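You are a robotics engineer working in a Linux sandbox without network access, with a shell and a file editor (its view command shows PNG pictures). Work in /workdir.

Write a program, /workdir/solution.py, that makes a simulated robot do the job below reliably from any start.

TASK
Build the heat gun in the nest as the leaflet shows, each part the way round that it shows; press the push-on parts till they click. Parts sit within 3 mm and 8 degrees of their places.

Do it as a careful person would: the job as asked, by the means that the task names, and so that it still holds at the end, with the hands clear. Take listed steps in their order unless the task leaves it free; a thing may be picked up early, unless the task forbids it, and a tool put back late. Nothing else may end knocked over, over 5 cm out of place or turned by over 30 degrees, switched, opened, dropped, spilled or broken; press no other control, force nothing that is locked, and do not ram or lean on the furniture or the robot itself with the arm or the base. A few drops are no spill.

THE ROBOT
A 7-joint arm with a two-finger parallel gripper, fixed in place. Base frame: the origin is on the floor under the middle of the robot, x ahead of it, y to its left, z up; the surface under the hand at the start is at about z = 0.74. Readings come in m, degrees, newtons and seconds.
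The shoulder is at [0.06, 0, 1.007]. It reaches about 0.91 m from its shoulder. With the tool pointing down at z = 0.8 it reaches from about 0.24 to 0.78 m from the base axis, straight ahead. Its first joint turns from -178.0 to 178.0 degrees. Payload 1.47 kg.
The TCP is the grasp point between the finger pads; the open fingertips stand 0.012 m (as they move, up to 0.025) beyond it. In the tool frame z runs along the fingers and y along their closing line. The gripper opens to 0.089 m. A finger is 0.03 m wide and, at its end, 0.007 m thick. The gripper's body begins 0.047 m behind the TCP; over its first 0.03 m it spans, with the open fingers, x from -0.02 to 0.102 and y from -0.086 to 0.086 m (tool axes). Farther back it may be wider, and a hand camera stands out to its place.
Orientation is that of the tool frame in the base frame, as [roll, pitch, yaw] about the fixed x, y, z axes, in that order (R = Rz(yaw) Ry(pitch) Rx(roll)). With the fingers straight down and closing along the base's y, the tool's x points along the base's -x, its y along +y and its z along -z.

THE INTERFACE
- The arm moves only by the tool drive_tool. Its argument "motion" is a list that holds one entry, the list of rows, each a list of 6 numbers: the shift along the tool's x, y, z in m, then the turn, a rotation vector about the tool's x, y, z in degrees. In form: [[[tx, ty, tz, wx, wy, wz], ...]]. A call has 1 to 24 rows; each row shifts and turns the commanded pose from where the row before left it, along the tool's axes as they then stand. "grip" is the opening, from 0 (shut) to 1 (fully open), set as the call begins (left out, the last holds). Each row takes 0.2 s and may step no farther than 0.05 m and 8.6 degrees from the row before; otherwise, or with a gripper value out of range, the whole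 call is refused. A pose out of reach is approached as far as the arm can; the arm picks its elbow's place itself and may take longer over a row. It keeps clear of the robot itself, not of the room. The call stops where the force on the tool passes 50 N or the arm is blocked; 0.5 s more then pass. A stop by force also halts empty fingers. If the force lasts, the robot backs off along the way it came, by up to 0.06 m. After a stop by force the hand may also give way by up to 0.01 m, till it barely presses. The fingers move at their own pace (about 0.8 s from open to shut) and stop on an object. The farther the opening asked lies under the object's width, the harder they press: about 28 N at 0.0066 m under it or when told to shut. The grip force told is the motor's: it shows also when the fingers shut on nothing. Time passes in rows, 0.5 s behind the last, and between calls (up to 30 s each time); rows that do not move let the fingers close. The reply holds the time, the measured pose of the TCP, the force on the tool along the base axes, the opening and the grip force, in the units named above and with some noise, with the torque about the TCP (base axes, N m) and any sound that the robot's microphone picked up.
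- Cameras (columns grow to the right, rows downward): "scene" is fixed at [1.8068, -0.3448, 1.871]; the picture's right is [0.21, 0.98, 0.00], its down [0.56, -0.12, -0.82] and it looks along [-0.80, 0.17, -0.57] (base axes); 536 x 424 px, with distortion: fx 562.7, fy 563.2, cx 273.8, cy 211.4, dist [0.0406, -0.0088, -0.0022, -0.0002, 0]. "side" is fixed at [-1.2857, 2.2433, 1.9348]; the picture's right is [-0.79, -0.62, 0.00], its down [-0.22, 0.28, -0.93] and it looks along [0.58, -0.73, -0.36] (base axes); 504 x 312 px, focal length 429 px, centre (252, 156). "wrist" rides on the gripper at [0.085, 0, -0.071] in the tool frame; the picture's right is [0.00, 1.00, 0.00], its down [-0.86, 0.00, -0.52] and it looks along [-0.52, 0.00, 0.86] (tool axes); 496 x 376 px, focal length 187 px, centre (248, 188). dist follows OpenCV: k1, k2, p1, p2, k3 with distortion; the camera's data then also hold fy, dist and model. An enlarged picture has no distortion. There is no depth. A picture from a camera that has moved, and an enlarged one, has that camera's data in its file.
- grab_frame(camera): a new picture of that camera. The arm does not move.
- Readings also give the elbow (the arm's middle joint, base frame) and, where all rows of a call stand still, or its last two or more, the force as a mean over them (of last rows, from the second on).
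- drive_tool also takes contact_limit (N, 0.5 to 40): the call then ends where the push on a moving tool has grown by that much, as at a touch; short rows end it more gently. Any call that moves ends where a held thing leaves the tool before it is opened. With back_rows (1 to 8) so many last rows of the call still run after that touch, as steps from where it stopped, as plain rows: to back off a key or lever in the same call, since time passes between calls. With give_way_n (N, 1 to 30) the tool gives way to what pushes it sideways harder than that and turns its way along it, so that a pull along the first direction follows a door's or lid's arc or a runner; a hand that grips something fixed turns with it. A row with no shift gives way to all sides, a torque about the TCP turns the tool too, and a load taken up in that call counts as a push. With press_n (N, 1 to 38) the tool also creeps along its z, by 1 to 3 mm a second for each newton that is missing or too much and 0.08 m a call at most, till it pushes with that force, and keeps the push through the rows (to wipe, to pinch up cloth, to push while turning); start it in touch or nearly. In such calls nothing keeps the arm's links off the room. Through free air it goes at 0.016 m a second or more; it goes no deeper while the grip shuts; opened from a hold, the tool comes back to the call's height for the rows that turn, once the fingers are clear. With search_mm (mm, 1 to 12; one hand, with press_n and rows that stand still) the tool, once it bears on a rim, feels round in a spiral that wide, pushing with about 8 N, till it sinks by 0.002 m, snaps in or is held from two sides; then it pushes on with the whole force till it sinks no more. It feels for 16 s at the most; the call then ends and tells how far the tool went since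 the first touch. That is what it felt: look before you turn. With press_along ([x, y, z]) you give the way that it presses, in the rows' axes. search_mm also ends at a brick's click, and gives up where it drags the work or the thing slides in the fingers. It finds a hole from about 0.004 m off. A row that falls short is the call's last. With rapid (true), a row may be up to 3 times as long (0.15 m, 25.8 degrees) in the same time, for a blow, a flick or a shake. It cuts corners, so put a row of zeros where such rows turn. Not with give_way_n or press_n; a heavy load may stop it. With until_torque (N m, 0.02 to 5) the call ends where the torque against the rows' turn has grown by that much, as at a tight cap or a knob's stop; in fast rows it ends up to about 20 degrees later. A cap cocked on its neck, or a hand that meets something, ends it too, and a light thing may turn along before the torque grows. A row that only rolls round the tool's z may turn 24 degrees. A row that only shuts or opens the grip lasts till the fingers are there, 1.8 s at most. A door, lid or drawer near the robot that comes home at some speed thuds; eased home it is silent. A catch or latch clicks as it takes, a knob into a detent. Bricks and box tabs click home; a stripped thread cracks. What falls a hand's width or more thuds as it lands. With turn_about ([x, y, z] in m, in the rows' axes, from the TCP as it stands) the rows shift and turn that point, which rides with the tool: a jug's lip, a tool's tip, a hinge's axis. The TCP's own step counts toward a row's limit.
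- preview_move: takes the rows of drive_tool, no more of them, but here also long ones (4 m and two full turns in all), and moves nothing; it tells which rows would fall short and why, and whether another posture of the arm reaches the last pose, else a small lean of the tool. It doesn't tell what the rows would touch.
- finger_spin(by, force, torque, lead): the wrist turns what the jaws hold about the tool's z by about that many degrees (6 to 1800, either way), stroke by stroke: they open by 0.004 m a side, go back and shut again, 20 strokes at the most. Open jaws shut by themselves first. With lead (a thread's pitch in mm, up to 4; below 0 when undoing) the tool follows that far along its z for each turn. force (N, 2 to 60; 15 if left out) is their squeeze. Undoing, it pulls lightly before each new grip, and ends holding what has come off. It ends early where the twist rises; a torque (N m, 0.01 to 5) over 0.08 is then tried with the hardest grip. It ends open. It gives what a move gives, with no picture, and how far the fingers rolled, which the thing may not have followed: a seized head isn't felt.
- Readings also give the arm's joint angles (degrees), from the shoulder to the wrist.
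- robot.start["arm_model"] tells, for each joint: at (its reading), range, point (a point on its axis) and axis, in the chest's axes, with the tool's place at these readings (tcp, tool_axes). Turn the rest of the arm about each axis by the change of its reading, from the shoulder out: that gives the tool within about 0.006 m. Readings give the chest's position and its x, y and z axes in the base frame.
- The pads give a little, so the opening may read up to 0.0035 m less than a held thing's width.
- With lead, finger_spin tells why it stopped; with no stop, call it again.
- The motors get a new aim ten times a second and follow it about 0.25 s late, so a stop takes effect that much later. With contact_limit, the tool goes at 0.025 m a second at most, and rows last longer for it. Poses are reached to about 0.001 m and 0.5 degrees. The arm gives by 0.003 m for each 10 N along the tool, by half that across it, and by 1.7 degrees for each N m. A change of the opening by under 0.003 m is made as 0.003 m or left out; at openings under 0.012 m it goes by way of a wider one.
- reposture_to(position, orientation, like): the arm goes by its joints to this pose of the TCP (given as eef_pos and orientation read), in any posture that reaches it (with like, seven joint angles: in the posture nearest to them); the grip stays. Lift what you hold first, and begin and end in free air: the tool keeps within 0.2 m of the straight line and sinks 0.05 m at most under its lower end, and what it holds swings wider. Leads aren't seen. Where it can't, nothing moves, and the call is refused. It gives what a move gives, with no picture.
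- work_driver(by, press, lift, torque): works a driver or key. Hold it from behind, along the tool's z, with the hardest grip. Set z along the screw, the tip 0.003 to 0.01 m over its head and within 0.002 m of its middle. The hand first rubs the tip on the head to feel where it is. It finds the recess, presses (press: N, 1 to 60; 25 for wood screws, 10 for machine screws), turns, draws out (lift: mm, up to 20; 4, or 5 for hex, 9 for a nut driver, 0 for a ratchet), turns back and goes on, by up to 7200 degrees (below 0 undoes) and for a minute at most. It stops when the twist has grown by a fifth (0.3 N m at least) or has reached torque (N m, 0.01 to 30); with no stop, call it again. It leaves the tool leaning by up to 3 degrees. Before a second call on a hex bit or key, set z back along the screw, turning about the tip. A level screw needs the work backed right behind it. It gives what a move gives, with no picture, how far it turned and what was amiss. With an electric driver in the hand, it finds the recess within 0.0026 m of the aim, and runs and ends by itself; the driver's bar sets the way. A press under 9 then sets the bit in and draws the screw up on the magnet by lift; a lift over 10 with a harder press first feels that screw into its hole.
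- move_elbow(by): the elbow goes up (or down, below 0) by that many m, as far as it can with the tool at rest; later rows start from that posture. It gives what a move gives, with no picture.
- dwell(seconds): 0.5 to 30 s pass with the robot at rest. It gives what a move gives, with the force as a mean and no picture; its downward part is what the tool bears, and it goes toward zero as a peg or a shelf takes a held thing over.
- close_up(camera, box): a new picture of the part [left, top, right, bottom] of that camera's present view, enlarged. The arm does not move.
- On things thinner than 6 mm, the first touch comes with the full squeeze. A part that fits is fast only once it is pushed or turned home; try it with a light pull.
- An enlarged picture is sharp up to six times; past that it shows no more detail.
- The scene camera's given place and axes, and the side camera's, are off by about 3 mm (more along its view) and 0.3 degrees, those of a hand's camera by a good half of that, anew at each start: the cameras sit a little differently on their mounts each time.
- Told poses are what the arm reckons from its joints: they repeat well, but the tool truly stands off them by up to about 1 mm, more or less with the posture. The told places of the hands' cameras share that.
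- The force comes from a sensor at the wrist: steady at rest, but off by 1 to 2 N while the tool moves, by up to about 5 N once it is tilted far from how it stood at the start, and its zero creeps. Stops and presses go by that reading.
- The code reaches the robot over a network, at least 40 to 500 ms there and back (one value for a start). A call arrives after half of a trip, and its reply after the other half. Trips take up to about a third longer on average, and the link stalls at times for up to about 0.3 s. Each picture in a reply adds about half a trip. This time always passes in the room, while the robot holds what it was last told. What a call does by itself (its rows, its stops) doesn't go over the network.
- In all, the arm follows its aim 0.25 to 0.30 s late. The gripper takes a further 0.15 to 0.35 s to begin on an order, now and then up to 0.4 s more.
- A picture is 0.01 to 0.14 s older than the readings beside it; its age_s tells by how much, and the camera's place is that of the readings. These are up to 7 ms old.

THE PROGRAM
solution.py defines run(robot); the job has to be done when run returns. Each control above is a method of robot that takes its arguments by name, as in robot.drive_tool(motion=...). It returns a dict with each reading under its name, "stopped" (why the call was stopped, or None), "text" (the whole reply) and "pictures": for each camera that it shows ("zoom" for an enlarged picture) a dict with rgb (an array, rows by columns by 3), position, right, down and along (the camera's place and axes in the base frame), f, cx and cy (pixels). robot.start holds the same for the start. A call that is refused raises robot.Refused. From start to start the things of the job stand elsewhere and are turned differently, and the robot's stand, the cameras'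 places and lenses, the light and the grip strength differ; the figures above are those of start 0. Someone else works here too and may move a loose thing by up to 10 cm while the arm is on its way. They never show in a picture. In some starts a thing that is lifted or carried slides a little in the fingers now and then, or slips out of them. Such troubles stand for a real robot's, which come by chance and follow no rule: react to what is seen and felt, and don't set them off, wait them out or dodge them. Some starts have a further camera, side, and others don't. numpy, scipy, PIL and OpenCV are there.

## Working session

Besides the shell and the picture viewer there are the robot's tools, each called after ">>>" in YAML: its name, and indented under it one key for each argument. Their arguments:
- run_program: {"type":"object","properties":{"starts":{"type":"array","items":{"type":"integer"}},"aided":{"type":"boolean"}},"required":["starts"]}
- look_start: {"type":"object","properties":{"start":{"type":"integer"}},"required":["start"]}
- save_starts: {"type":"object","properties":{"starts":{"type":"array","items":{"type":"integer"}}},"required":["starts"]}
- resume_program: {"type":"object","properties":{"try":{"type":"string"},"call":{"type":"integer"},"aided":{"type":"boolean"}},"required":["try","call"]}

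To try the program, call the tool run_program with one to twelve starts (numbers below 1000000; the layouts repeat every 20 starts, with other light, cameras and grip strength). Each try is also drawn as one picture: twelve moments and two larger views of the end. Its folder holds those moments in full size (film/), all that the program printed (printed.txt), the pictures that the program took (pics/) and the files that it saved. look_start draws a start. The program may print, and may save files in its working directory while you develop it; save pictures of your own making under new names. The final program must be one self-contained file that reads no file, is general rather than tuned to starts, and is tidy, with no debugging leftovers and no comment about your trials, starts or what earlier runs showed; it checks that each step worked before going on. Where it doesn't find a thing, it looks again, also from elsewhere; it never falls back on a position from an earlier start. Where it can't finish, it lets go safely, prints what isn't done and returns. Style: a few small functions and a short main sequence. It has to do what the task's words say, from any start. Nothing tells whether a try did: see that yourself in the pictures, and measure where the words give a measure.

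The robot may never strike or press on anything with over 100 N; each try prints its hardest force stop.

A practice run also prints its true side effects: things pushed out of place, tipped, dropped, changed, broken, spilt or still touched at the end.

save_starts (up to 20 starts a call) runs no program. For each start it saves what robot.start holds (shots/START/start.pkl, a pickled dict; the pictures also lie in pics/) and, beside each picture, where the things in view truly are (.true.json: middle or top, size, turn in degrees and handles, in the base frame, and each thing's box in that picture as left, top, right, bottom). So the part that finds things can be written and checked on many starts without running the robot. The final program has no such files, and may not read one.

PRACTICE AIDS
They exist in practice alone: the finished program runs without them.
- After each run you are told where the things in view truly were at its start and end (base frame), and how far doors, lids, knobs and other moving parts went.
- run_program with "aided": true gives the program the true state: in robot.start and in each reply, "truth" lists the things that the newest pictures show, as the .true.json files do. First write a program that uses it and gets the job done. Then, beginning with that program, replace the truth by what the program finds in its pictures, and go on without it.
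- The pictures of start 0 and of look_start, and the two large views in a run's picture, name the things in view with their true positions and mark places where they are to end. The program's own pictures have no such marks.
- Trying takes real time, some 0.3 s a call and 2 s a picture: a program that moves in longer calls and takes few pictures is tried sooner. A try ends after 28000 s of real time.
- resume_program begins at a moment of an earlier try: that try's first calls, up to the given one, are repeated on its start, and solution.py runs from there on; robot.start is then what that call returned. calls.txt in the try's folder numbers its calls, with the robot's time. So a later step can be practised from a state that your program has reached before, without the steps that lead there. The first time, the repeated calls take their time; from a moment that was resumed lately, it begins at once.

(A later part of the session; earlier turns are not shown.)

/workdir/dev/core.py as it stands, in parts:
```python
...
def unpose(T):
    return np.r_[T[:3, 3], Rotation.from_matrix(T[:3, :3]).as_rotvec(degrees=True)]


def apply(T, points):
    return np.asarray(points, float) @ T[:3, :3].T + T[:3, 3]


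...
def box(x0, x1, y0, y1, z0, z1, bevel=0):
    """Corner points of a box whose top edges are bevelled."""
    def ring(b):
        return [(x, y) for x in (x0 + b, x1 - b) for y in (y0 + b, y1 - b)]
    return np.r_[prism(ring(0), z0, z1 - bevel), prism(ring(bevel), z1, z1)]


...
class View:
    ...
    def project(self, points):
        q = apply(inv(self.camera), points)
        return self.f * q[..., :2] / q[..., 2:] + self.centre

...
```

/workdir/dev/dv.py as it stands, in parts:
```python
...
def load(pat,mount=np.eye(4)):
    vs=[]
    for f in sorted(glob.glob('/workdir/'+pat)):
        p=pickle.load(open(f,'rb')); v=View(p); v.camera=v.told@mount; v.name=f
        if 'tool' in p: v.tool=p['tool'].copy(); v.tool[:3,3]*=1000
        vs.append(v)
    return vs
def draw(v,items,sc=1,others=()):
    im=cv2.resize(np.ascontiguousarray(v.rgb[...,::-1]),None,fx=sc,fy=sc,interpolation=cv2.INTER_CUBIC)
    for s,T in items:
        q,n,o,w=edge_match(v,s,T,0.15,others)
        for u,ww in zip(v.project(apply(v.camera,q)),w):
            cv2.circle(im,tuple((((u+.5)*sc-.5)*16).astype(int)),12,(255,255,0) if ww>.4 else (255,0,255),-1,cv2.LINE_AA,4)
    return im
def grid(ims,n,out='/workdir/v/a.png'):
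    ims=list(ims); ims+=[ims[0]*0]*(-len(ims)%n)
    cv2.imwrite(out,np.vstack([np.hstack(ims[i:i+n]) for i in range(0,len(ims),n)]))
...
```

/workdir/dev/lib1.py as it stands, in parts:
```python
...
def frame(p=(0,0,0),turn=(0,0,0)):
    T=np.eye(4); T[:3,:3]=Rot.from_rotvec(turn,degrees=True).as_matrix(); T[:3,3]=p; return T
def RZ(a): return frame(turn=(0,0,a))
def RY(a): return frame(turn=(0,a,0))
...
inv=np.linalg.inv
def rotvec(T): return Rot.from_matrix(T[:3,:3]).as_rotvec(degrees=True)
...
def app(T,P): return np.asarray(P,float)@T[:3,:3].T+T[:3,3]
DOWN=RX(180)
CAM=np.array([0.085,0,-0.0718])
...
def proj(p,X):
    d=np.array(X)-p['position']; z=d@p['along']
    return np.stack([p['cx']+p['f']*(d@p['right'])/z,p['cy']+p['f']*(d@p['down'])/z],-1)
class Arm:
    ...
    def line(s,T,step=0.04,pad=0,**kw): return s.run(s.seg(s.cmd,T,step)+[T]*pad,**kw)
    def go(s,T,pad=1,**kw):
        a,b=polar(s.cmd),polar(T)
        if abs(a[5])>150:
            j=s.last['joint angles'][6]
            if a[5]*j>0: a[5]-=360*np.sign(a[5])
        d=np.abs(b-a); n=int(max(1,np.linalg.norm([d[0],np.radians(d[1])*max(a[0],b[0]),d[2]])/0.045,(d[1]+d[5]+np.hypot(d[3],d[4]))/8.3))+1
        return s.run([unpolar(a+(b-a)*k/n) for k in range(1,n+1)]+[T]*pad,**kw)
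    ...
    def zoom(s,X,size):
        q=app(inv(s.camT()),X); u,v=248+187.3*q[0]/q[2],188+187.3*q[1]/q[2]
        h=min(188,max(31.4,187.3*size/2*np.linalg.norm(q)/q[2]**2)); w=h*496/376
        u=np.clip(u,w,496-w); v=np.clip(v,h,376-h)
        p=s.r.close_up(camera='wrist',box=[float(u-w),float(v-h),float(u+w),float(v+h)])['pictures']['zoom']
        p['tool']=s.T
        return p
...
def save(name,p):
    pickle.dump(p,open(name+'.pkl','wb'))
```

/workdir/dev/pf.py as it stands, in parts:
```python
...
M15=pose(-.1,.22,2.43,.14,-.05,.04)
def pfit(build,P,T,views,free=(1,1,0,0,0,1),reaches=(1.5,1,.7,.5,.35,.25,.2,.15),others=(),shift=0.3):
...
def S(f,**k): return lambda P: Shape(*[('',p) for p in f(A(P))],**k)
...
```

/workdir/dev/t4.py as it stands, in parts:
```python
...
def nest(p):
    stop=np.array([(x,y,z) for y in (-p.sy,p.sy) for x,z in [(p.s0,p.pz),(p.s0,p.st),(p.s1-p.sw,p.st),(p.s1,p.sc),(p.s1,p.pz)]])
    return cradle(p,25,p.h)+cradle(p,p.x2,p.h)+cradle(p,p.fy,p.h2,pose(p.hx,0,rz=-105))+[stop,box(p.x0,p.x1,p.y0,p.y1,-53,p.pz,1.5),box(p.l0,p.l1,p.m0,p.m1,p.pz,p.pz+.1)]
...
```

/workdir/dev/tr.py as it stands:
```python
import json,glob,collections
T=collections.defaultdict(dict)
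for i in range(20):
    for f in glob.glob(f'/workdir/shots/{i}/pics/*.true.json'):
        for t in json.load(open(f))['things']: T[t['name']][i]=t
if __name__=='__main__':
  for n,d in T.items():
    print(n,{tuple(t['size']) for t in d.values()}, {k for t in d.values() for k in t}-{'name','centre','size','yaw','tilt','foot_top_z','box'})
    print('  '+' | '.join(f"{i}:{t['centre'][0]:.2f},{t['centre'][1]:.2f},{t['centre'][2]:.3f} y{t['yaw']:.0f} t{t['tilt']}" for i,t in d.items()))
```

View /workdir/v/b.png

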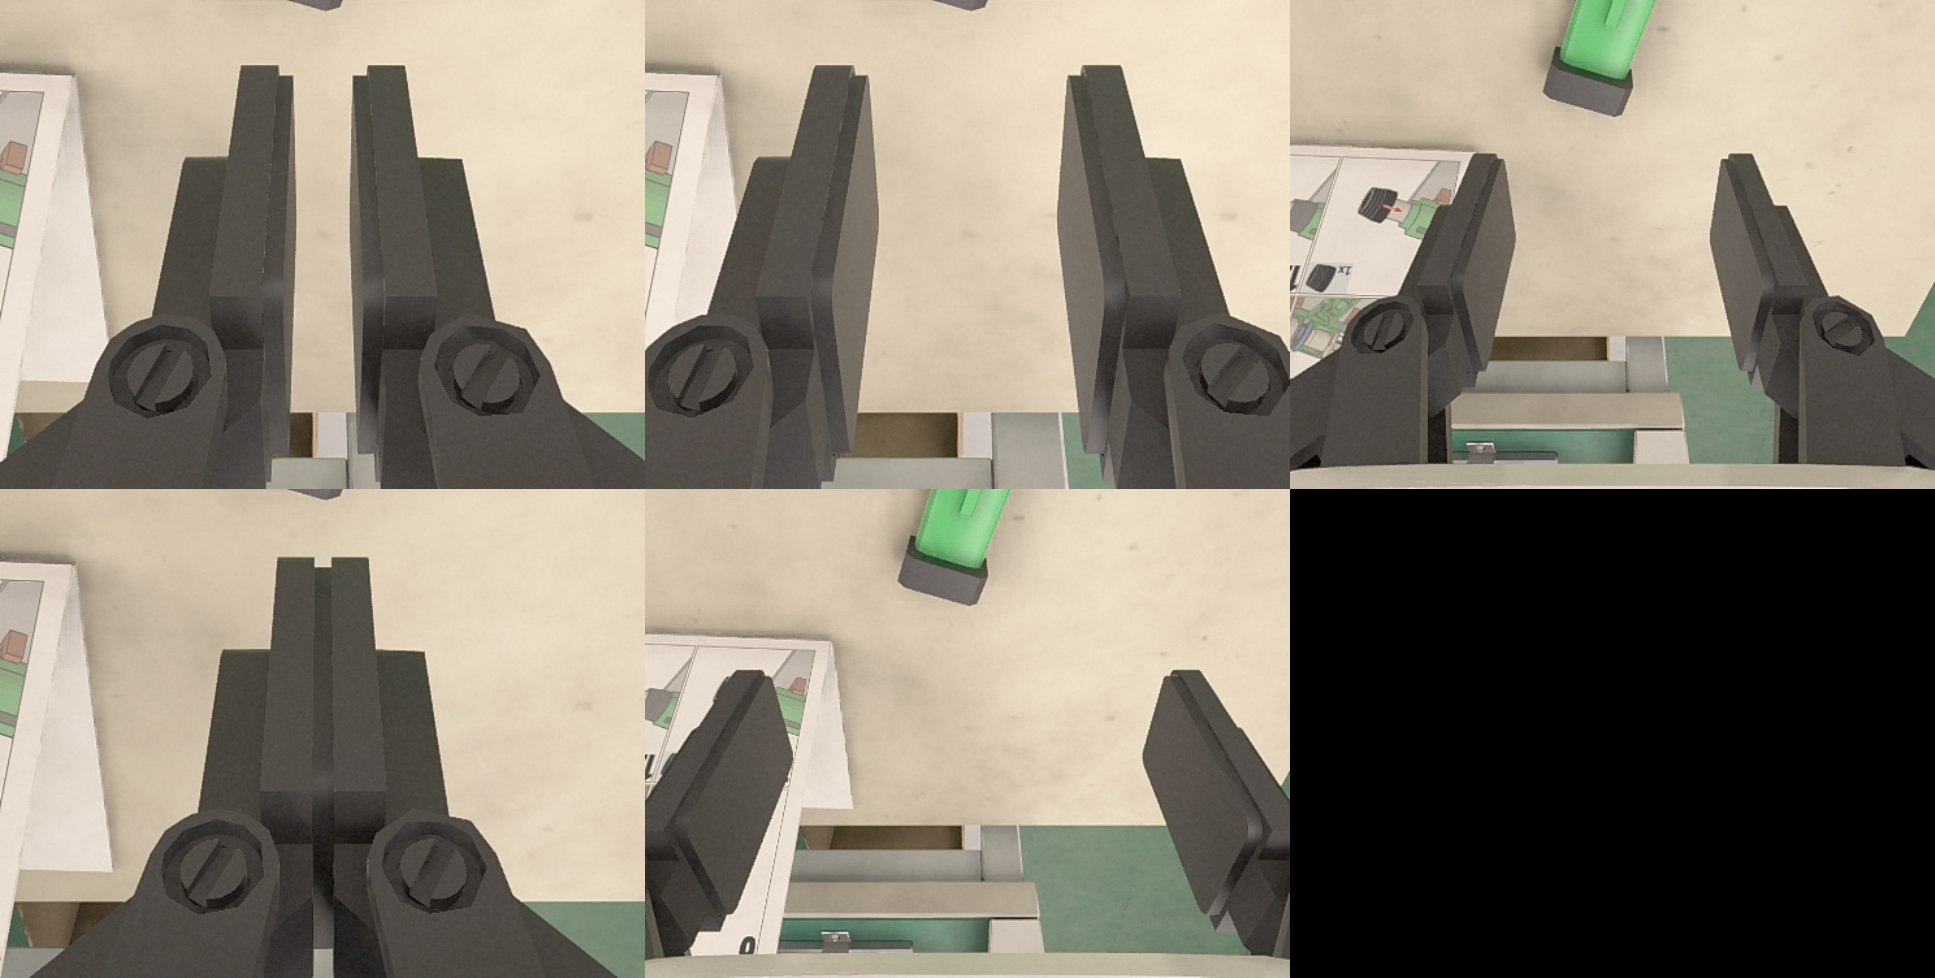

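View /workdir/v/a.png

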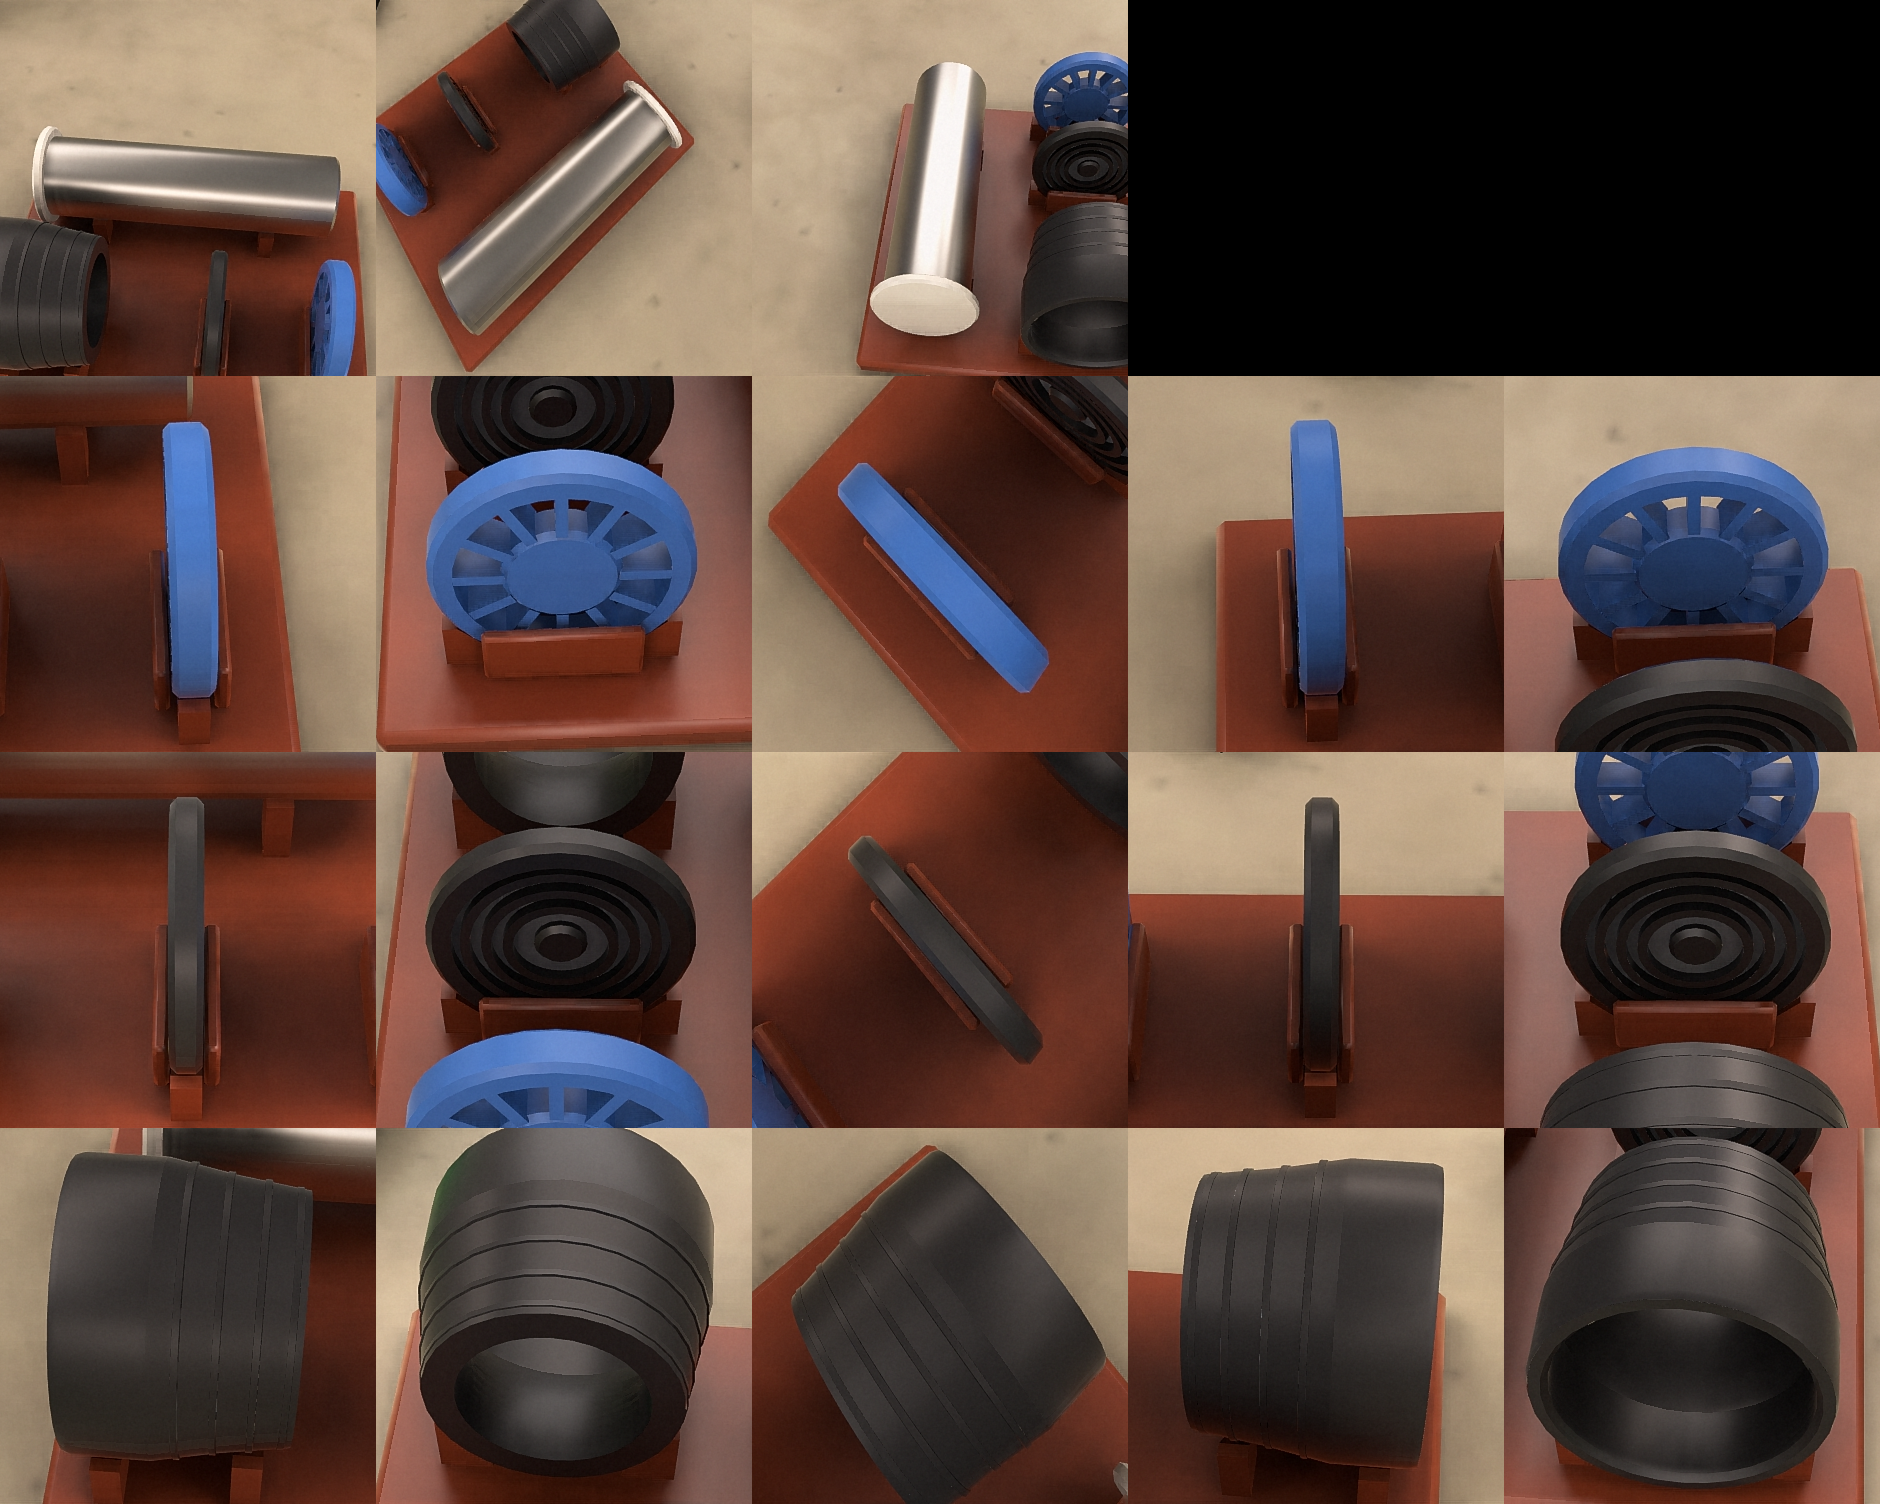

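```bash
cd /workdir/dev && cat > t6.py <<'E'
from pf import *
ims=[]
for n,g in [('0.1',8.1),('0.3',26.9),('0.6',52.9),('1',88.8),('0',0)]:
    vs=load(f'ph15b/fing{n}_0.pkl',M15); v=vs[0]
    tip=12+np.sqrt(55**2-(g/2-9)**2)-42.04
    def f(p):
        o=[box(-15,15,p.g,p.g+2,p.tip-38.5,p.tip-1.5),box(-16,16,p.g+2,p.g+p.t,p.tip-40,p.tip),box(-8,8,p.g+p.t-1,p.g+p.t2,p.tip-45,p.tip-p.s)]
        return o+[b*[1,-1,1] for b in o]
    s,T=pfit(S(f),dict(g=g/2+.01,tip=tip,t=7,t2=13,s=10),v.tool,vs,free=(0,1,0,0,0,0),shift=0,reaches=(1,.7,.5,.3,.2,.15))
    print(g,tip,unpose(inv(v.tool)@T)); ims.append(draw(v,[(s,T)],1.3))
    print(unpose(inv(v.tool)@v.camera))
grid(ims,3)
E
python t6.py
```

```text
[623.3  390.38 933.5    0.16 179.8   -0.16] 0.65 g=3.92 tip=23.96 t=6.96 t2=13.89 s=11.31
8.1 24.736797095120487 [-0.   -0.02  0.    0.    0.   -0.  ]
[ 83.3   -0.17 -69.93 -24.31 -24.3   87.53]
[623.3  390.39 933.5    0.16 179.8   -0.16] 0.65 g=13.41 tip=24.47 t=6.92 t2=13.84 s=11.76
26.9 24.77968168459207 [-0.   -0.01  0.   -0.   -0.   -0.  ]
[ 83.3   -0.17 -69.93 -24.31 -24.3   87.53]
[623.3  390.4  933.5    0.16 179.8   -0.16] 0.6 g=26.36 tip=21.92 t=6.81 t2=13.67 s=12.06
52.9 22.118388587071983 [-0. -0.  0. -0. -0. -0.]
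[ 83.2   -0.17 -69.93 -24.31 -24.3   87.53]
[623.3  390.39 933.5    0.16 179.8   -0.16] 0.57 g=44.26 tip=11.85 t=6.92 t2=13.00 s=10.00
88.8 12.053229859444144 [-0.   -0.01  0.    0.    0.   -0.  ]
[ 83.3   -0.17 -69.93 -24.31 -24.3   87.53]
[623.3  390.38 933.5    0.16 179.8   -0.16] 0.68 g=-0.98 tip=22.97 t=7.00 t2=13.92 s=10.91
0 24.218639865002153 [-0.   -0.02  0.    0.   -0.   -0.  ]
[ 83.3   -0.17 -69.93 -24.31 -24.3   87.53]
```

View /workdir/v/a.png

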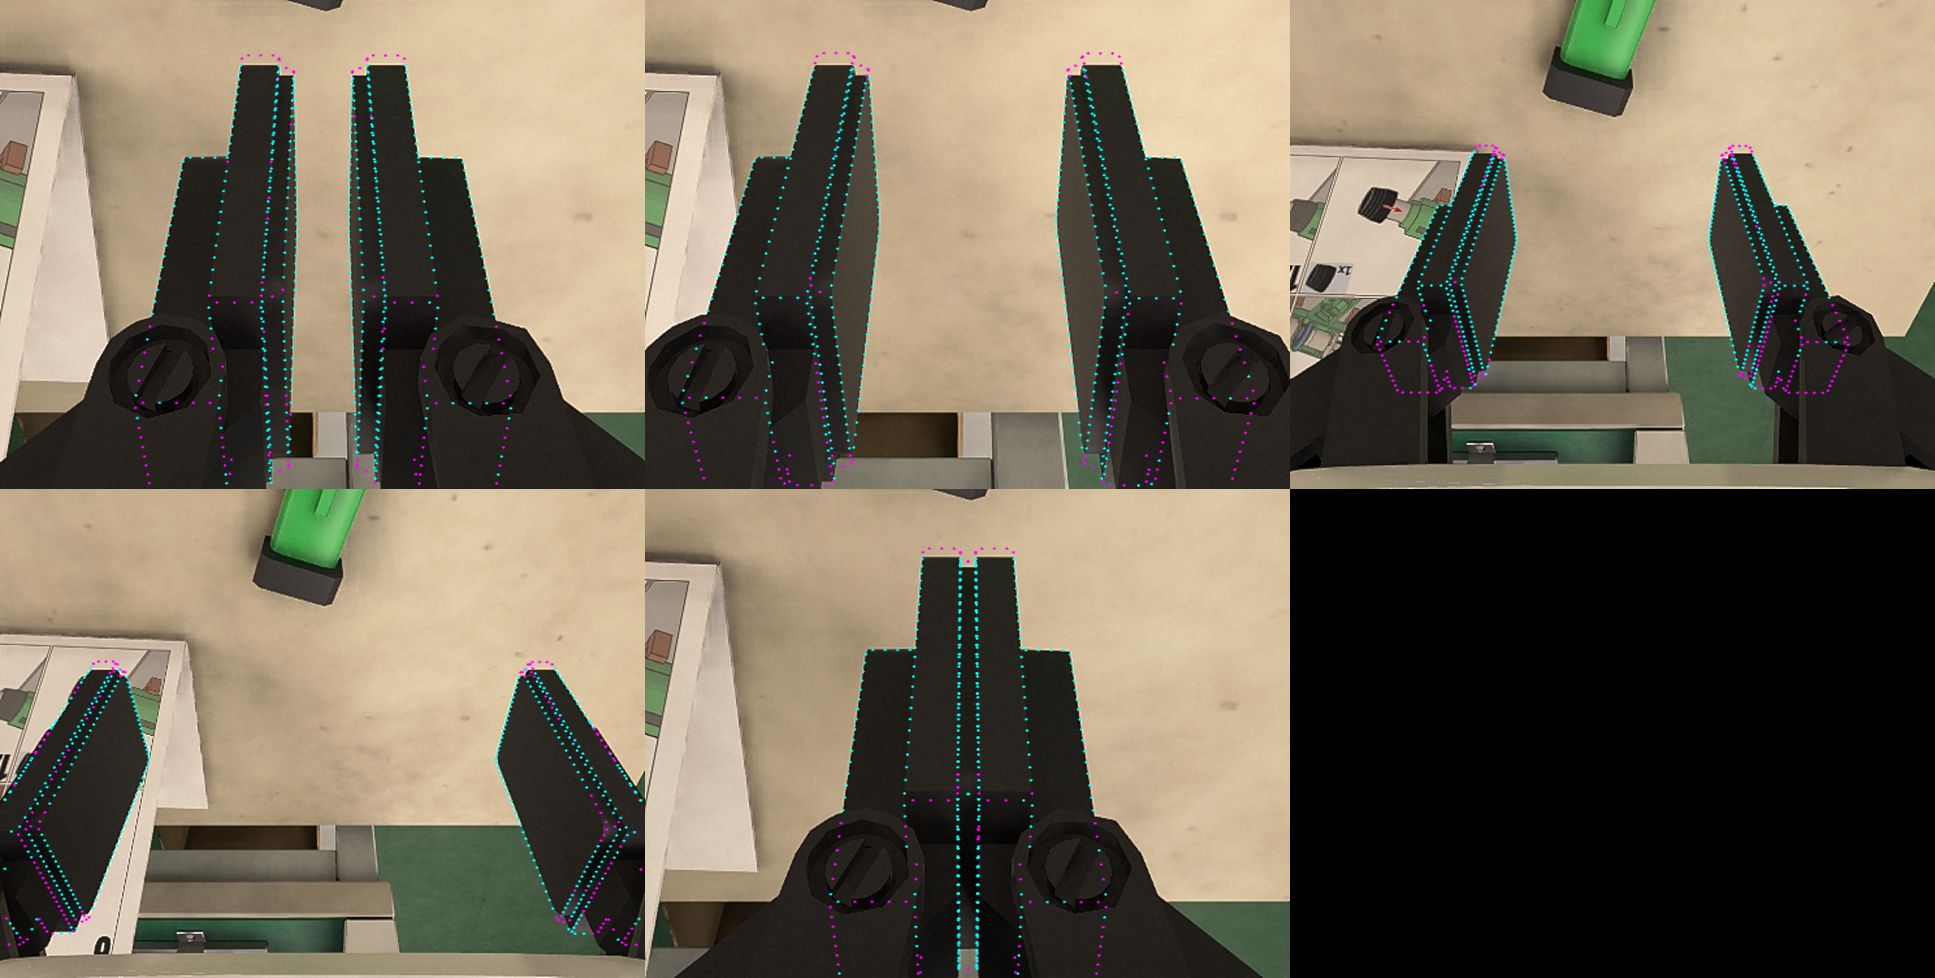

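```bash
cd /workdir
cat > solution.py <<'E'
import sys; sys.path.insert(0,'/workdir/dev')
from lib1 import *
def run(robot):
    a=Arm(robot)
    print(robot.start['arm_model']); print({k:v for k,v in robot.start.items() if 'chest' in k})
    T=frame((0.5,0,1.0))@RZ(90)@DOWN
    a.go(T,pad=2)
    for c in ['scene','side']:
        try:
            p=robot.grab_frame(camera=c)['pictures'][c]; u,v=proj(p,app(a.T,(0.02,0,-0.1))); h=p['f']*0.2/np.linalg.norm(np.array(p['position'])-a.T[:3,3])
            p=robot.close_up(camera=c,box=[u-h*1.26,v-h,u+h*1.26,v+h])['pictures']['zoom']; p['tool']=a.T; save(c+'0',p)
            a.go(frame((0.5,0,1.0))@RZ(10)@DOWN,pad=2)
            p=robot.close_up(camera=c,box=[u-h*1.26,v-h,u+h*1.26,v+h])['pictures']['zoom']; p['tool']=a.T; save(c+'1',p)
            a.go(T,pad=2)
        except robot.Refused as e: print(e)
    for rows in [[[0,0,0.05,0,0,0]],[[0,0,0,0,0,100],[0,0,0,0,0,100],[0,0,0,0,0,100]],[[0,0.6,0,0,0,0]],[[0,0,0,0,50,0],[0,0,0.1,0,0,0]]]:
        r=robot.preview_move(motion=[rows]); print(r)
    print(a.last['text'])
    # small steps
    for d in [(0,0,-20),(.3,0,0),(.3,0,0),(.3,0,0),(-.3,0,0),(-.3,0,0),(-.3,0,0),(-.3,0,0),(0,.3,0),(0,.3,0),(0,.3,0),(0,-.3,0),(0,-.3,0),(0,-.3,0),(0,0,-10),(0,0,-10),(0,0,10)]:
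        a.line(frame(np.array(d)/1000)@a.cmd,pad=1); D=a.T@inv(a.cmd); print(d,(a.T-a.cmd)[:3,3]*1000,rotvec(D),a.last['time'])
    for w in [(0,50,0),(0,-50,0),(50,0,0),(-50,0,0)]:
      for h in [0,90]:
        T=frame((0.5,0,0.95),w)@RZ(h)@DOWN; a.cmd=a.T; a.go(T,pad=2); print(w,h,a.last['stopped'],a.last['joint angles'],a.last['elbow'],(a.T-T)[:3,3]*1000,a.last['contact_force'],a.last['time'])
E
```

```text
(no output)
```

>>> run_program:
  starts: [0]

```text
start 0: the program ran to its end; ended at 76 s after 42 calls; force stops 0; side effects: none; picture: runs/010_start0/film.png
truly, at the start (base frame, m): lower housing half middle [0.522, -0.114, 0.758], turned 105.0 degrees; air grille middle [0.54, -0.386, 0.774], turned 5.0 degrees; vane ring middle [0.543, -0.43, 0.774], turned 2.0 degrees; heater cartridge middle [0.605, -0.365, 0.772], turned -2.0 degrees; fan motor middle [0.318, -0.278, 0.767], turned 133.0 degrees; ceramic cutout middle [0.484, 0.225, 0.754], turned 78.0 degrees; trigger switch middle [0.374, 0.495, 0.754], turned -2.0 degrees; speed board middle [0.299, 0.216, 0.754], turned 143.0 degrees; block capacitor middle [0.276, 0.432, 0.754], turned -7.0 degrees; mains inlet middle [0.441, 0.203, 0.755], turned 95.0 degrees; trigger middle [0.284, 0.05, 0.751], turned 57.0 degrees; fan wheel middle [0.318, -0.189, 0.748], turned -149.0 degrees; upper housing half middle [0.538, 0.389, 0.759], turned 109.0 degrees; heat shield middle [0.536, -0.319, 0.778], turned -86.0 degrees; spot nozzle middle [0.446, -0.515, 0.755], turned -49.0 degrees; grip pad middle [0.399, -0.367, 0.745], turned -49.0 degrees
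truly, at the end (base frame, m): lower housing half middle [0.522, -0.114, 0.758], turned 105.0 degrees; air grille middle [0.54, -0.386, 0.774], turned 5.0 degrees; vane ring middle [0.543, -0.43, 0.774], turned 2.0 degrees; heater cartridge middle [0.605, -0.365, 0.772], turned -2.0 degrees; fan motor middle [0.318, -0.278, 0.767], turned 133.0 degrees; ceramic cutout middle [0.484, 0.225, 0.754], turned 78.0 degrees; trigger switch middle [0.374, 0.495, 0.754], turned -2.0 degrees; speed board middle [0.299, 0.216, 0.754], turned 143.0 degrees; block capacitor middle [0.276, 0.432, 0.754], turned -7.0 degrees; mains inlet middle [0.441, 0.203, 0.755], turned 95.0 degrees; trigger middle [0.284, 0.05, 0.751], turned 57.0 degrees; fan wheel middle [0.318, -0.189, 0.748], turned -149.0 degrees; upper housing half middle [0.538, 0.389, 0.759], turned 109.0 degrees; heat shield middle [0.536, -0.319, 0.778], turned -86.0 degrees; spot nozzle middle [0.446, -0.515, 0.755], turned -49.0 degrees; grip pad middle [0.399, -0.367, 0.745], turned -49.0 degrees
 reaches the last pose from here)', 'pictures': {}}
{'stopped': None, 'text': 'every row is in reach', 'every row is in reach': '', 'pictures': {}}
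time: 18.1
eef_pos: [0.5, 0.0005, 1.0005]
orientation: [180.0, 0.3, 90.1]
contact_force: [0.0, 0.0, 0.2]
mean force: [0.0, 0.03, 0.14]
torque: [0.0, -0.01, -0.01]
finger_gap: 0.0888
grasp_force: 0.0
joint angles: [10.1, -6.9, -9.5, 118.9, -1.5, 67.9, -88.8]
elbow: [0.0779, -0.006, 1.304]
joints allow a turn about the tool's z of: [260.0, -80.0]
chest position: [-0.0, 0.0, 1.007]
chest axes: [[1.0, 0.0, 0.0], [0.0, 1.0, 0.0], [0.0, 0.0, 1.0]]
(0, 0, -20) [0.5 0.5 0. ] [-0.3  0.   0. ] 20.2
(0.3, 0, 0) [0.2 0.6 0.2] [-0.3  0.   0. ] 21.4
(0.3, 0, 0) [-0.1  0.6  0.2] [-0.3  0.   0. ] 22.6
(0.3, 0, 0) [0.5 0.4 0. ] [-0.3  0.   0. ] 23.8
(-0.3, 0, 0) [-0.6  0.7  0.2] [-0.3    -0.0003  0.1   ] 25.0
(-0.3, 0, 0) [-0.2  0.6  0.2] [-0.3  0.   0. ] 26.1
(-0.3, 0, 0) [0.1 0.6 0.2] [-0.3  0.   0. ] 27.3
(-0.3, 0, 0) [0.4 0.6 0.2] [-0.3  0.   0. ] 28.6
(0, 0.3, 0) [-0.2  0.6  0.3] [-0.3    -0.0003  0.1   ] 29.8
(0, 0.3, 0) [-0.1  0.3  0.3] [-0.3  0.   0. ] 31.0
(0, 0.3, 0) [-0.2  0.   0.3] [-0.3  0.   0. ] 32.2
(0, -0.3, 0) [-0.1  0.3  0.3] [-0.3  0.   0. ] 33.5
(0, -0.3, 0) [-0.1  0.5  0.3] [-0.3  0.   0. ] 34.6
(0, -0.3, 0) [-0.2  0.9  0.3] [-0.3  0.   0. ] 35.8
(0, 0, -10) [0.  0.1 0.5] [-0.3  0.   0. ] 37.0
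(0, 0, -10) [ 0.3 -0.  -0.3] [-0.3  0.   0. ] 38.2
(0, 0, 10) [-0.3 -0.2  0.9] [-0.2999 -0.1003  0.1003] 39.4
(0, 50, 0) 0 None [12.0, 42.0, -19.4, 66.7, 7.5, 123.0, -7.7] [0.2909, 0.0311, 1.1919] [ 0.5  0.2 -0.3] [-0.1, 0.1, 0.4] 44.0
(0, 50, 0) 90 None [-1.4, 41.0, 2.1, 66.4, -0.7, 123.1, -88.9] [0.2919, -0.0039, 1.1941] [ 0.1 -0.1  0.2] [-0.1, 0.1, 0.3] 47.5
(0, -50, 0) 0 None [6.5, -18.5, -3.7, 167.0, 8.7, -18.9, -7.3] [0.0169, -0.008, 1.3012] [-0.1  0.4  0. ] [0.3, 0.1, 0.0] 54.1
(0, -50, 0) 90 None [-16.6, -18.4, 9.2, 166.0, -23.9, -19.5, -70.2] [0.0211, 0.0199, 1.3011] [ 0.3 -0.  -0.1] [0.2, 0.0, 0.1] 57.5
(50, 0, 0) 0 None [86.1, -32.3, -98.9, 121.4, 18.8, 65.9, -20.7] [0.101, -0.1659, 1.25] [ 0.1  0.5 -0.6] [0.3, 0.1, 0.0] 62.7
(50, 0, 0) 90 None [82.9, -57.3, -88.8, 122.2, -8.5, 63.4, -88.6] [0.082, -0.251, 1.1661] [ 0.  -1.2  0.4] [0.1, 0.0, 0.0] 66.0
(-50, 0, 0) 0 None [74.2, 12.6, -55.3, 120.1, -38.2, 74.7, 35.4] [0.1268, 0.0779, 1.286] [-0.3  0.   0.1] [0.0, -0.1, 0.2] 72.7
(-50, 0, 0) 90 None [64.4, 10.7, -44.6, 119.5, -40.3, 76.7, -52.4] [0.1329, 0.0658, 1.288] [-0.4 -0.4  0.2] [-0.1, -0.1, 0.4] 76.0
```

```bash
cd /workdir && head -c 3500 runs/010_start0/printed.txt; cd dev; cat > t7.py <<'E'
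from dv import *
vs=load('runs/010_start0/s*[01].pkl'); ims=[]
for v in vs:
    im=cv2.resize(np.ascontiguousarray(v.rgb[...,::-1]),(900,int(900*v.rgb.shape[0]/v.rgb.shape[1])),interpolation=cv2.INTER_CUBIC); sc=900/v.rgb.shape[1]
    for P in [box(-20,102,-86,86,-77,-47),box(-45,45,-45,45,-250,-77)]:
        uv=(v.project(apply(v.tool,P[:8]))+.5)*sc
        for i in range(8):
            for j in range(i):
                if (P[i]!=P[j]).sum()==1: cv2.line(im,tuple(uv[i].astype(int)),tuple(uv[j].astype(int)),(0,255,255),1)
    im=cv2.copyMakeBorder(im,0,720-im.shape[0],0,0,cv2.BORDER_CONSTANT); ims.append(im)
grid(ims,2)
E
python t7.py
```

```text
{'at': [27.9, -2.2, -0.18, 102.41, -0.01, 79.8, -152.27], 'range': [[-175.0, 175.0], [-116.0, 118.0], [-175.0, 175.0], [-3.0, 181.0], [-175.0, 175.0], [-95.0, 178.0], [-175.0, 175.0]], 'point': [[0.06, 0.0, 0.0], [0.06, 0.0, 0.0], [0.05, -0.0053, 0.2928], [0.0965, 0.0191, 0.2948], [0.407, 0.1823, 0.3104], [0.407, 0.1823, 0.3104], [0.4743, 0.2176, 0.2134]], 'axis': [[0.0, 0.0, 1.0], [-0.4679, 0.8838, 0.0], [-0.034, -0.018, 0.9993], [-0.4651, 0.8852, 0.0001], [0.8712, 0.4578, -0.1772], [-0.4652, 0.8852, 0.0], [-0.0001, -0.0001, -1.0]], 'slides': [False, False, False, False, False, False, False], 'tcp': [0.4743, 0.2176, 0.0636], 'tool_axes': [[-1.0, 0.0002, 0.0001], [0.0002, 1.0, -0.0001], [-0.0001, -0.0001, -1.0]]}
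{'chest position': [-0.0, 0.0, 1.007], 'chest axes': [[1.0, -0.0002, 0.0], [0.0002, 1.0, 0.0], [0.0, 0.0, 1.0]]}
{'stopped': None, 'text': 'every row is in reach', 'every row is in reach': '', 'pictures': {}}
{'stopped': None, 'text': 'every row is in reach', 'every row is in reach': '', 'pictures': {}}
{'stopped': None, 'text': 'would fall short: row 1 (row 1: the arm is stretched; short by 0.361 m and 0.0 degrees; no clear posture reaches the last pose from here)', 'would fall short': 'row 1 (row 1: the arm is stretched; short by 0.361 m and 0.0 degrees; no clear posture reaches the last pose from here)', 'pictures': {}}
{'stopped': None, 'text': 'every row is in reach', 'every row is in reach': '', 'pictures': {}}
time: 18.1
eef_pos: [0.5, 0.0005, 1.0005]
orientation: [180.0, 0.3, 90.1]
contact_force: [0.0, 0.0, 0.2]
mean force: [0.0, 0.03, 0.14]
torque: [0.0, -0.01, -0.01]
finger_gap: 0.0888
grasp_force: 0.0
joint angles: [10.1, -6.9, -9.5, 118.9, -1.5, 67.9, -88.8]
elbow: [0.0779, -0.006, 1.304]
joints allow a turn about the tool's z of: [260.0, -80.0]
chest position: [-0.0, 0.0, 1.007]
chest axes: [[1.0, 0.0, 0.0], [0.0, 1.0, 0.0], [0.0, 0.0, 1.0]]
(0, 0, -20) [0.5 0.5 0. ] [-0.3  0.   0. ] 20.2
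(0.3, 0, 0) [0.2 0.6 0.2] [-0.3  0.   0. ] 21.4
(0.3, 0, 0) [-0.1  0.6  0.2] [-0.3  0.   0. ] 22.6
(0.3, 0, 0) [0.5 0.4 0. ] [-0.3  0.   0. ] 23.8
(-0.3, 0, 0) [-0.6  0.7  0.2] [-0.3    -0.0003  0.1   ] 25.0
(-0.3, 0, 0) [-0.2  0.6  0.2] [-0.3  0.   0. ] 26.1
(-0.3, 0, 0) [0.1 0.6 0.2] [-0.3  0.   0. ] 27.3
(-0.3, 0, 0) [0.4 0.6 0.2] [-0.3  0.   0. ] 28.6
(0, 0.3, 0) [-0.2  0.6  0.3] [-0.3    -0.0003  0.1   ] 29.8
(0, 0.3, 0) [-0.1  0.3  0.3] [-0.3  0.   0. ] 31.0
(0, 0.3, 0) [-0.2  0.   0.3] [-0.3  0.   0. ] 32.2
(0, -0.3, 0) [-0.1  0.3  0.3] [-0.3  0.   0. ] 33.5
(0, -0.3, 0) [-0.1  0.5  0.3] [-0.3  0.   0. ] 34.6
(0, -0.3, 0) [-0.2  0.9  0.3] [-0.3  0.   0. ] 35.8
(0, 0, -10) [0.  0.1 0.5] [-0.3  0.   0. ] 37.0
(0, 0, -10) [ 0.3 -0.  -0.3] [-0.3  0.   0. ] 38.2
(0, 0, 10) [-0.3 -0.2  0.9] [-0.2999 -0.1003  0.1003] 39.4
(0, 50, 0) 0 None [12.0, 42.0, -19.4, 66.7, 7.5, 123.0, -7.7] [0.2909, 0.0311, 1.1919] [ 0.5  0.2 -0.3] [-0.1, 0.1, 0.4] 44.0
(0, 50, 0) 90 None [-1.4, 41.0, 2.1, 66.4, -0.7, 123.1, -88.9] [0.2919, -0.0039, 1.1941] [ 0.1 -0.1  0.2] [-0.1, 0.1, 0.3] 47.5
(0, -50, 0) 0 None [6.5, -18.5, -3.7, 167.0, 8.7, -18.9, -7.3] [0.0169, -0.008, 1.3012] [-0.1  0.4  0. ] [0.3, 0.1, 0.0] 54.1
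(0, -50, 0) 90 None [-16.6, -18.4, 9.2, 166.0, -23.9, -19.5, -70.2] [0.0211, 0.0199, 1.3011] [ 0.3 -0.  -0.1] [0.2, 0.0, 0.1] 57.5
(50, 0, 0) 0 None [86.1, -32.3, -98.9, 121.4, 18.8, 65.9, -20.7] [0.101, -0.1659, 1.25] [ 0.1  0.5 -0.6] [0.3, 0.1, 0.0] 62.7
(50, 0, 0) 90 None [82.9, -57.3, -88.8, 122.2, -8.5, 63.4, -88.6] [0.082, -0.251, 1.1
```

View /workdir/v/a.png

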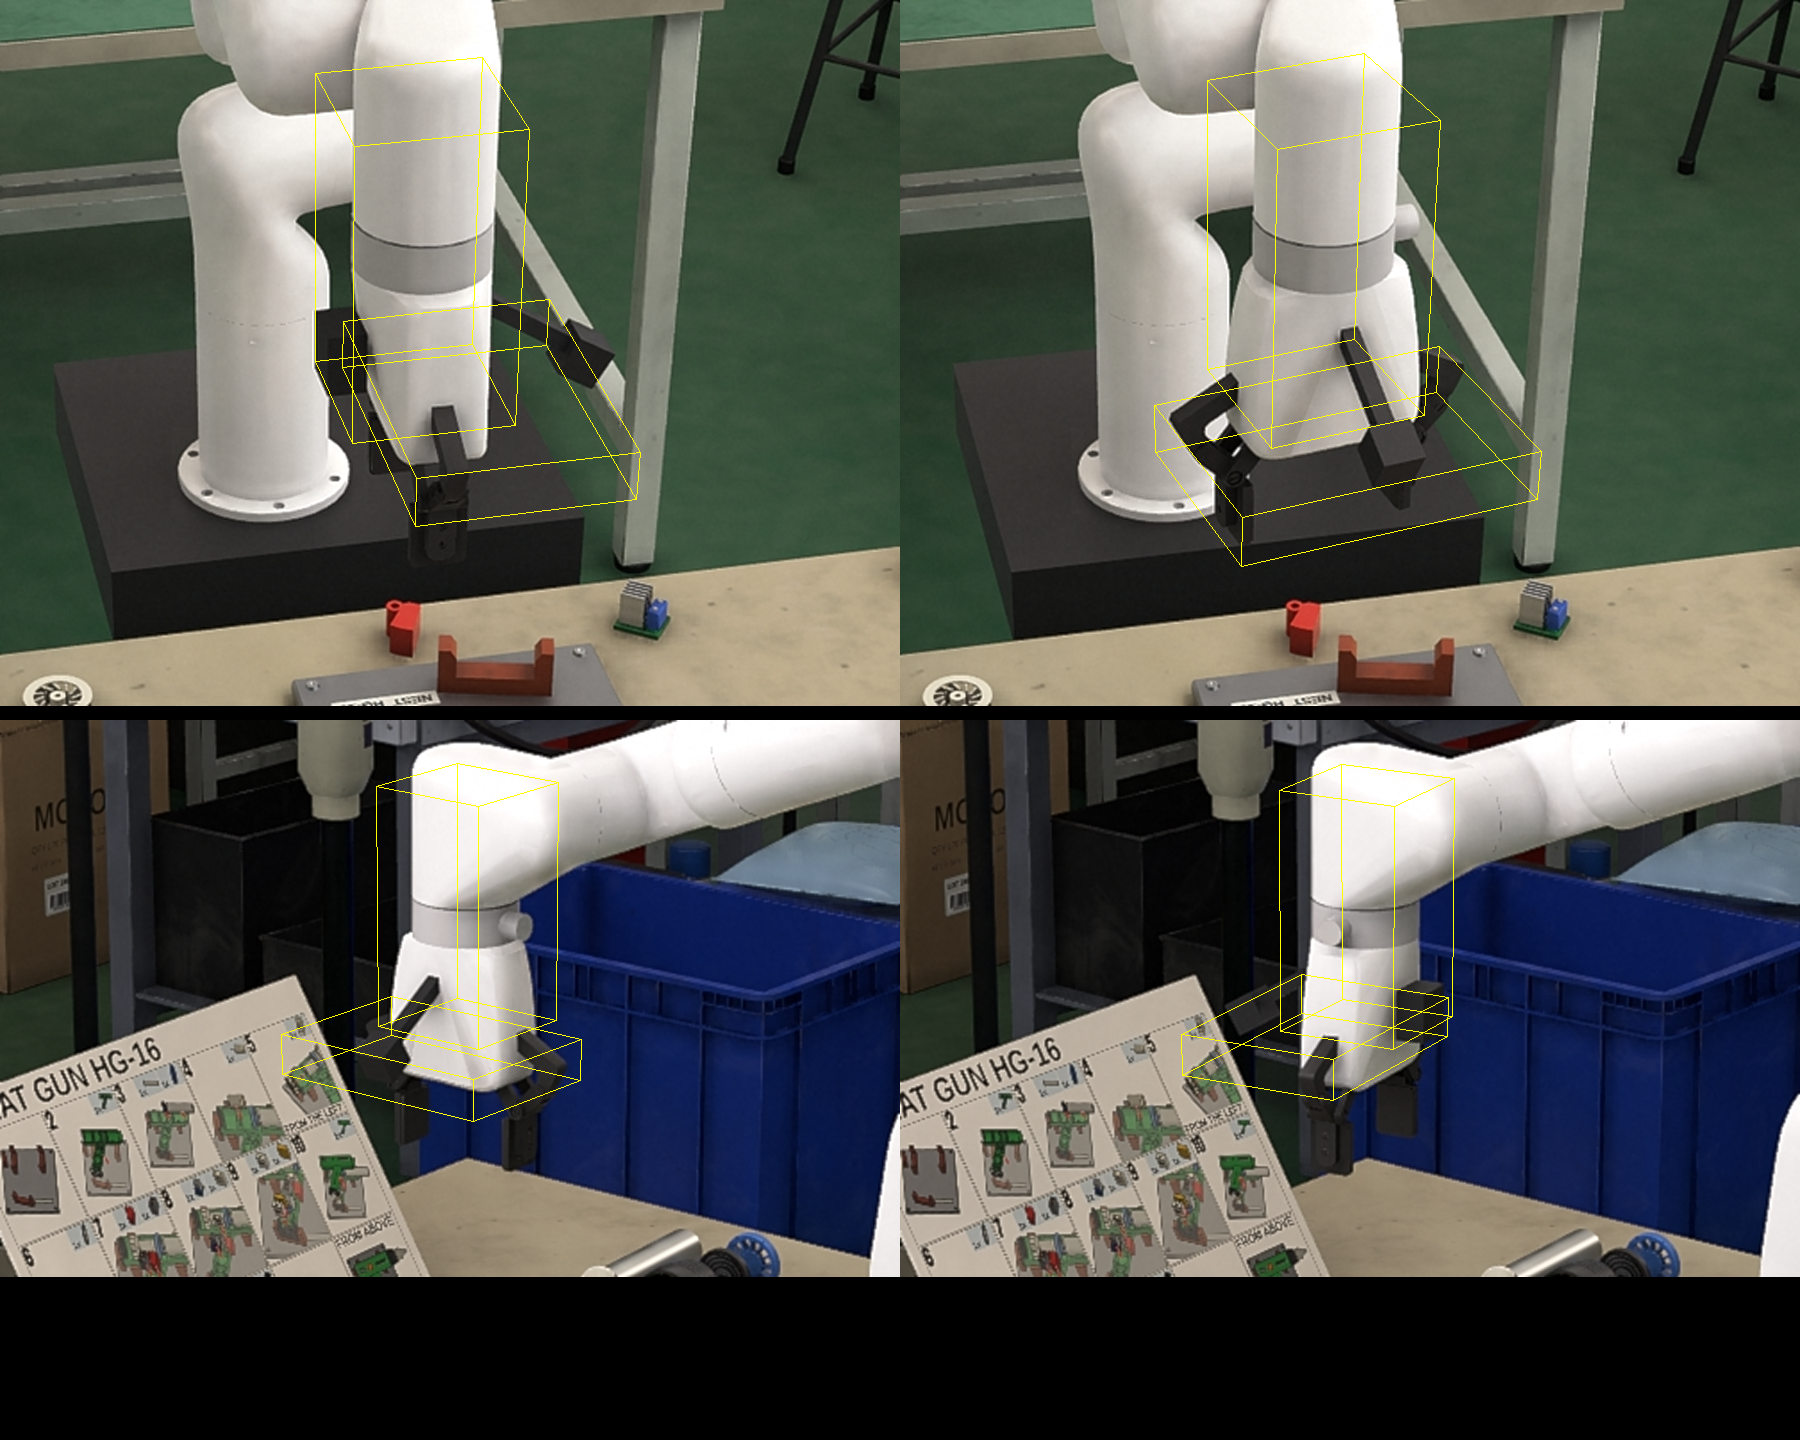

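```bash
cd /workdir && df -h . | tail -1 && python - <<'E'
import json,glob
for i in (0,2):
  for f in glob.glob(f'shots/{i}/pics/*scene*.true.json'):
    d=json.load(open(f)); print({k:(v if k!='things' else len(v)) for k,v in d.items()})
E
cat > solution.py <<'E'
import sys; sys.path.insert(0,'/workdir/dev')
from lib1 import *
import tr
def run(robot):
    a=Arm(robot); s=int(os.getcwd().split('start')[-1]); d=f'/workdir/sv/{s}'; os.makedirs(d,exist_ok=True)
    things={n:np.array(v[s%20]['centre']) for n,v in tr.T.items() if s%20 in v}
    for az in range(90,-91,-30):
        B=frame((0.06,0,0))@RZ(az)
        T=B@frame((0.58,0,1.17))@RY(-25)@DOWN@frame(-CAM)
        a.cmd=a.T; a.go(T,pad=1)
        p=robot.grab_frame(camera='wrist')['pictures']['wrist']; p['tool']=a.T; save(f'{d}/w_{az}',p)
        for r,size in [(0.31,0.27),(0.53,0.33),(0.76,0.36)]:
            save(f'{d}/t_{az}_{r}',a.zoom(app(B,(r,0,0.74)),size))
        for n,X in things.items():
            if abs(np.degrees(np.arctan2(X[1],X[0]-.06))-az)<=15 and 'hous' not in n: save(f'{d}/z_{n.replace(" ","_")}',a.zoom(X,0.1))
E
cp solution.py dev/e6.py
```

```text
/dev/vda        252G  1.7G   80G   2% /
{'time_s': 0.0, 'things': 16}
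{'time_s': 0.0, 'things': 16}
```

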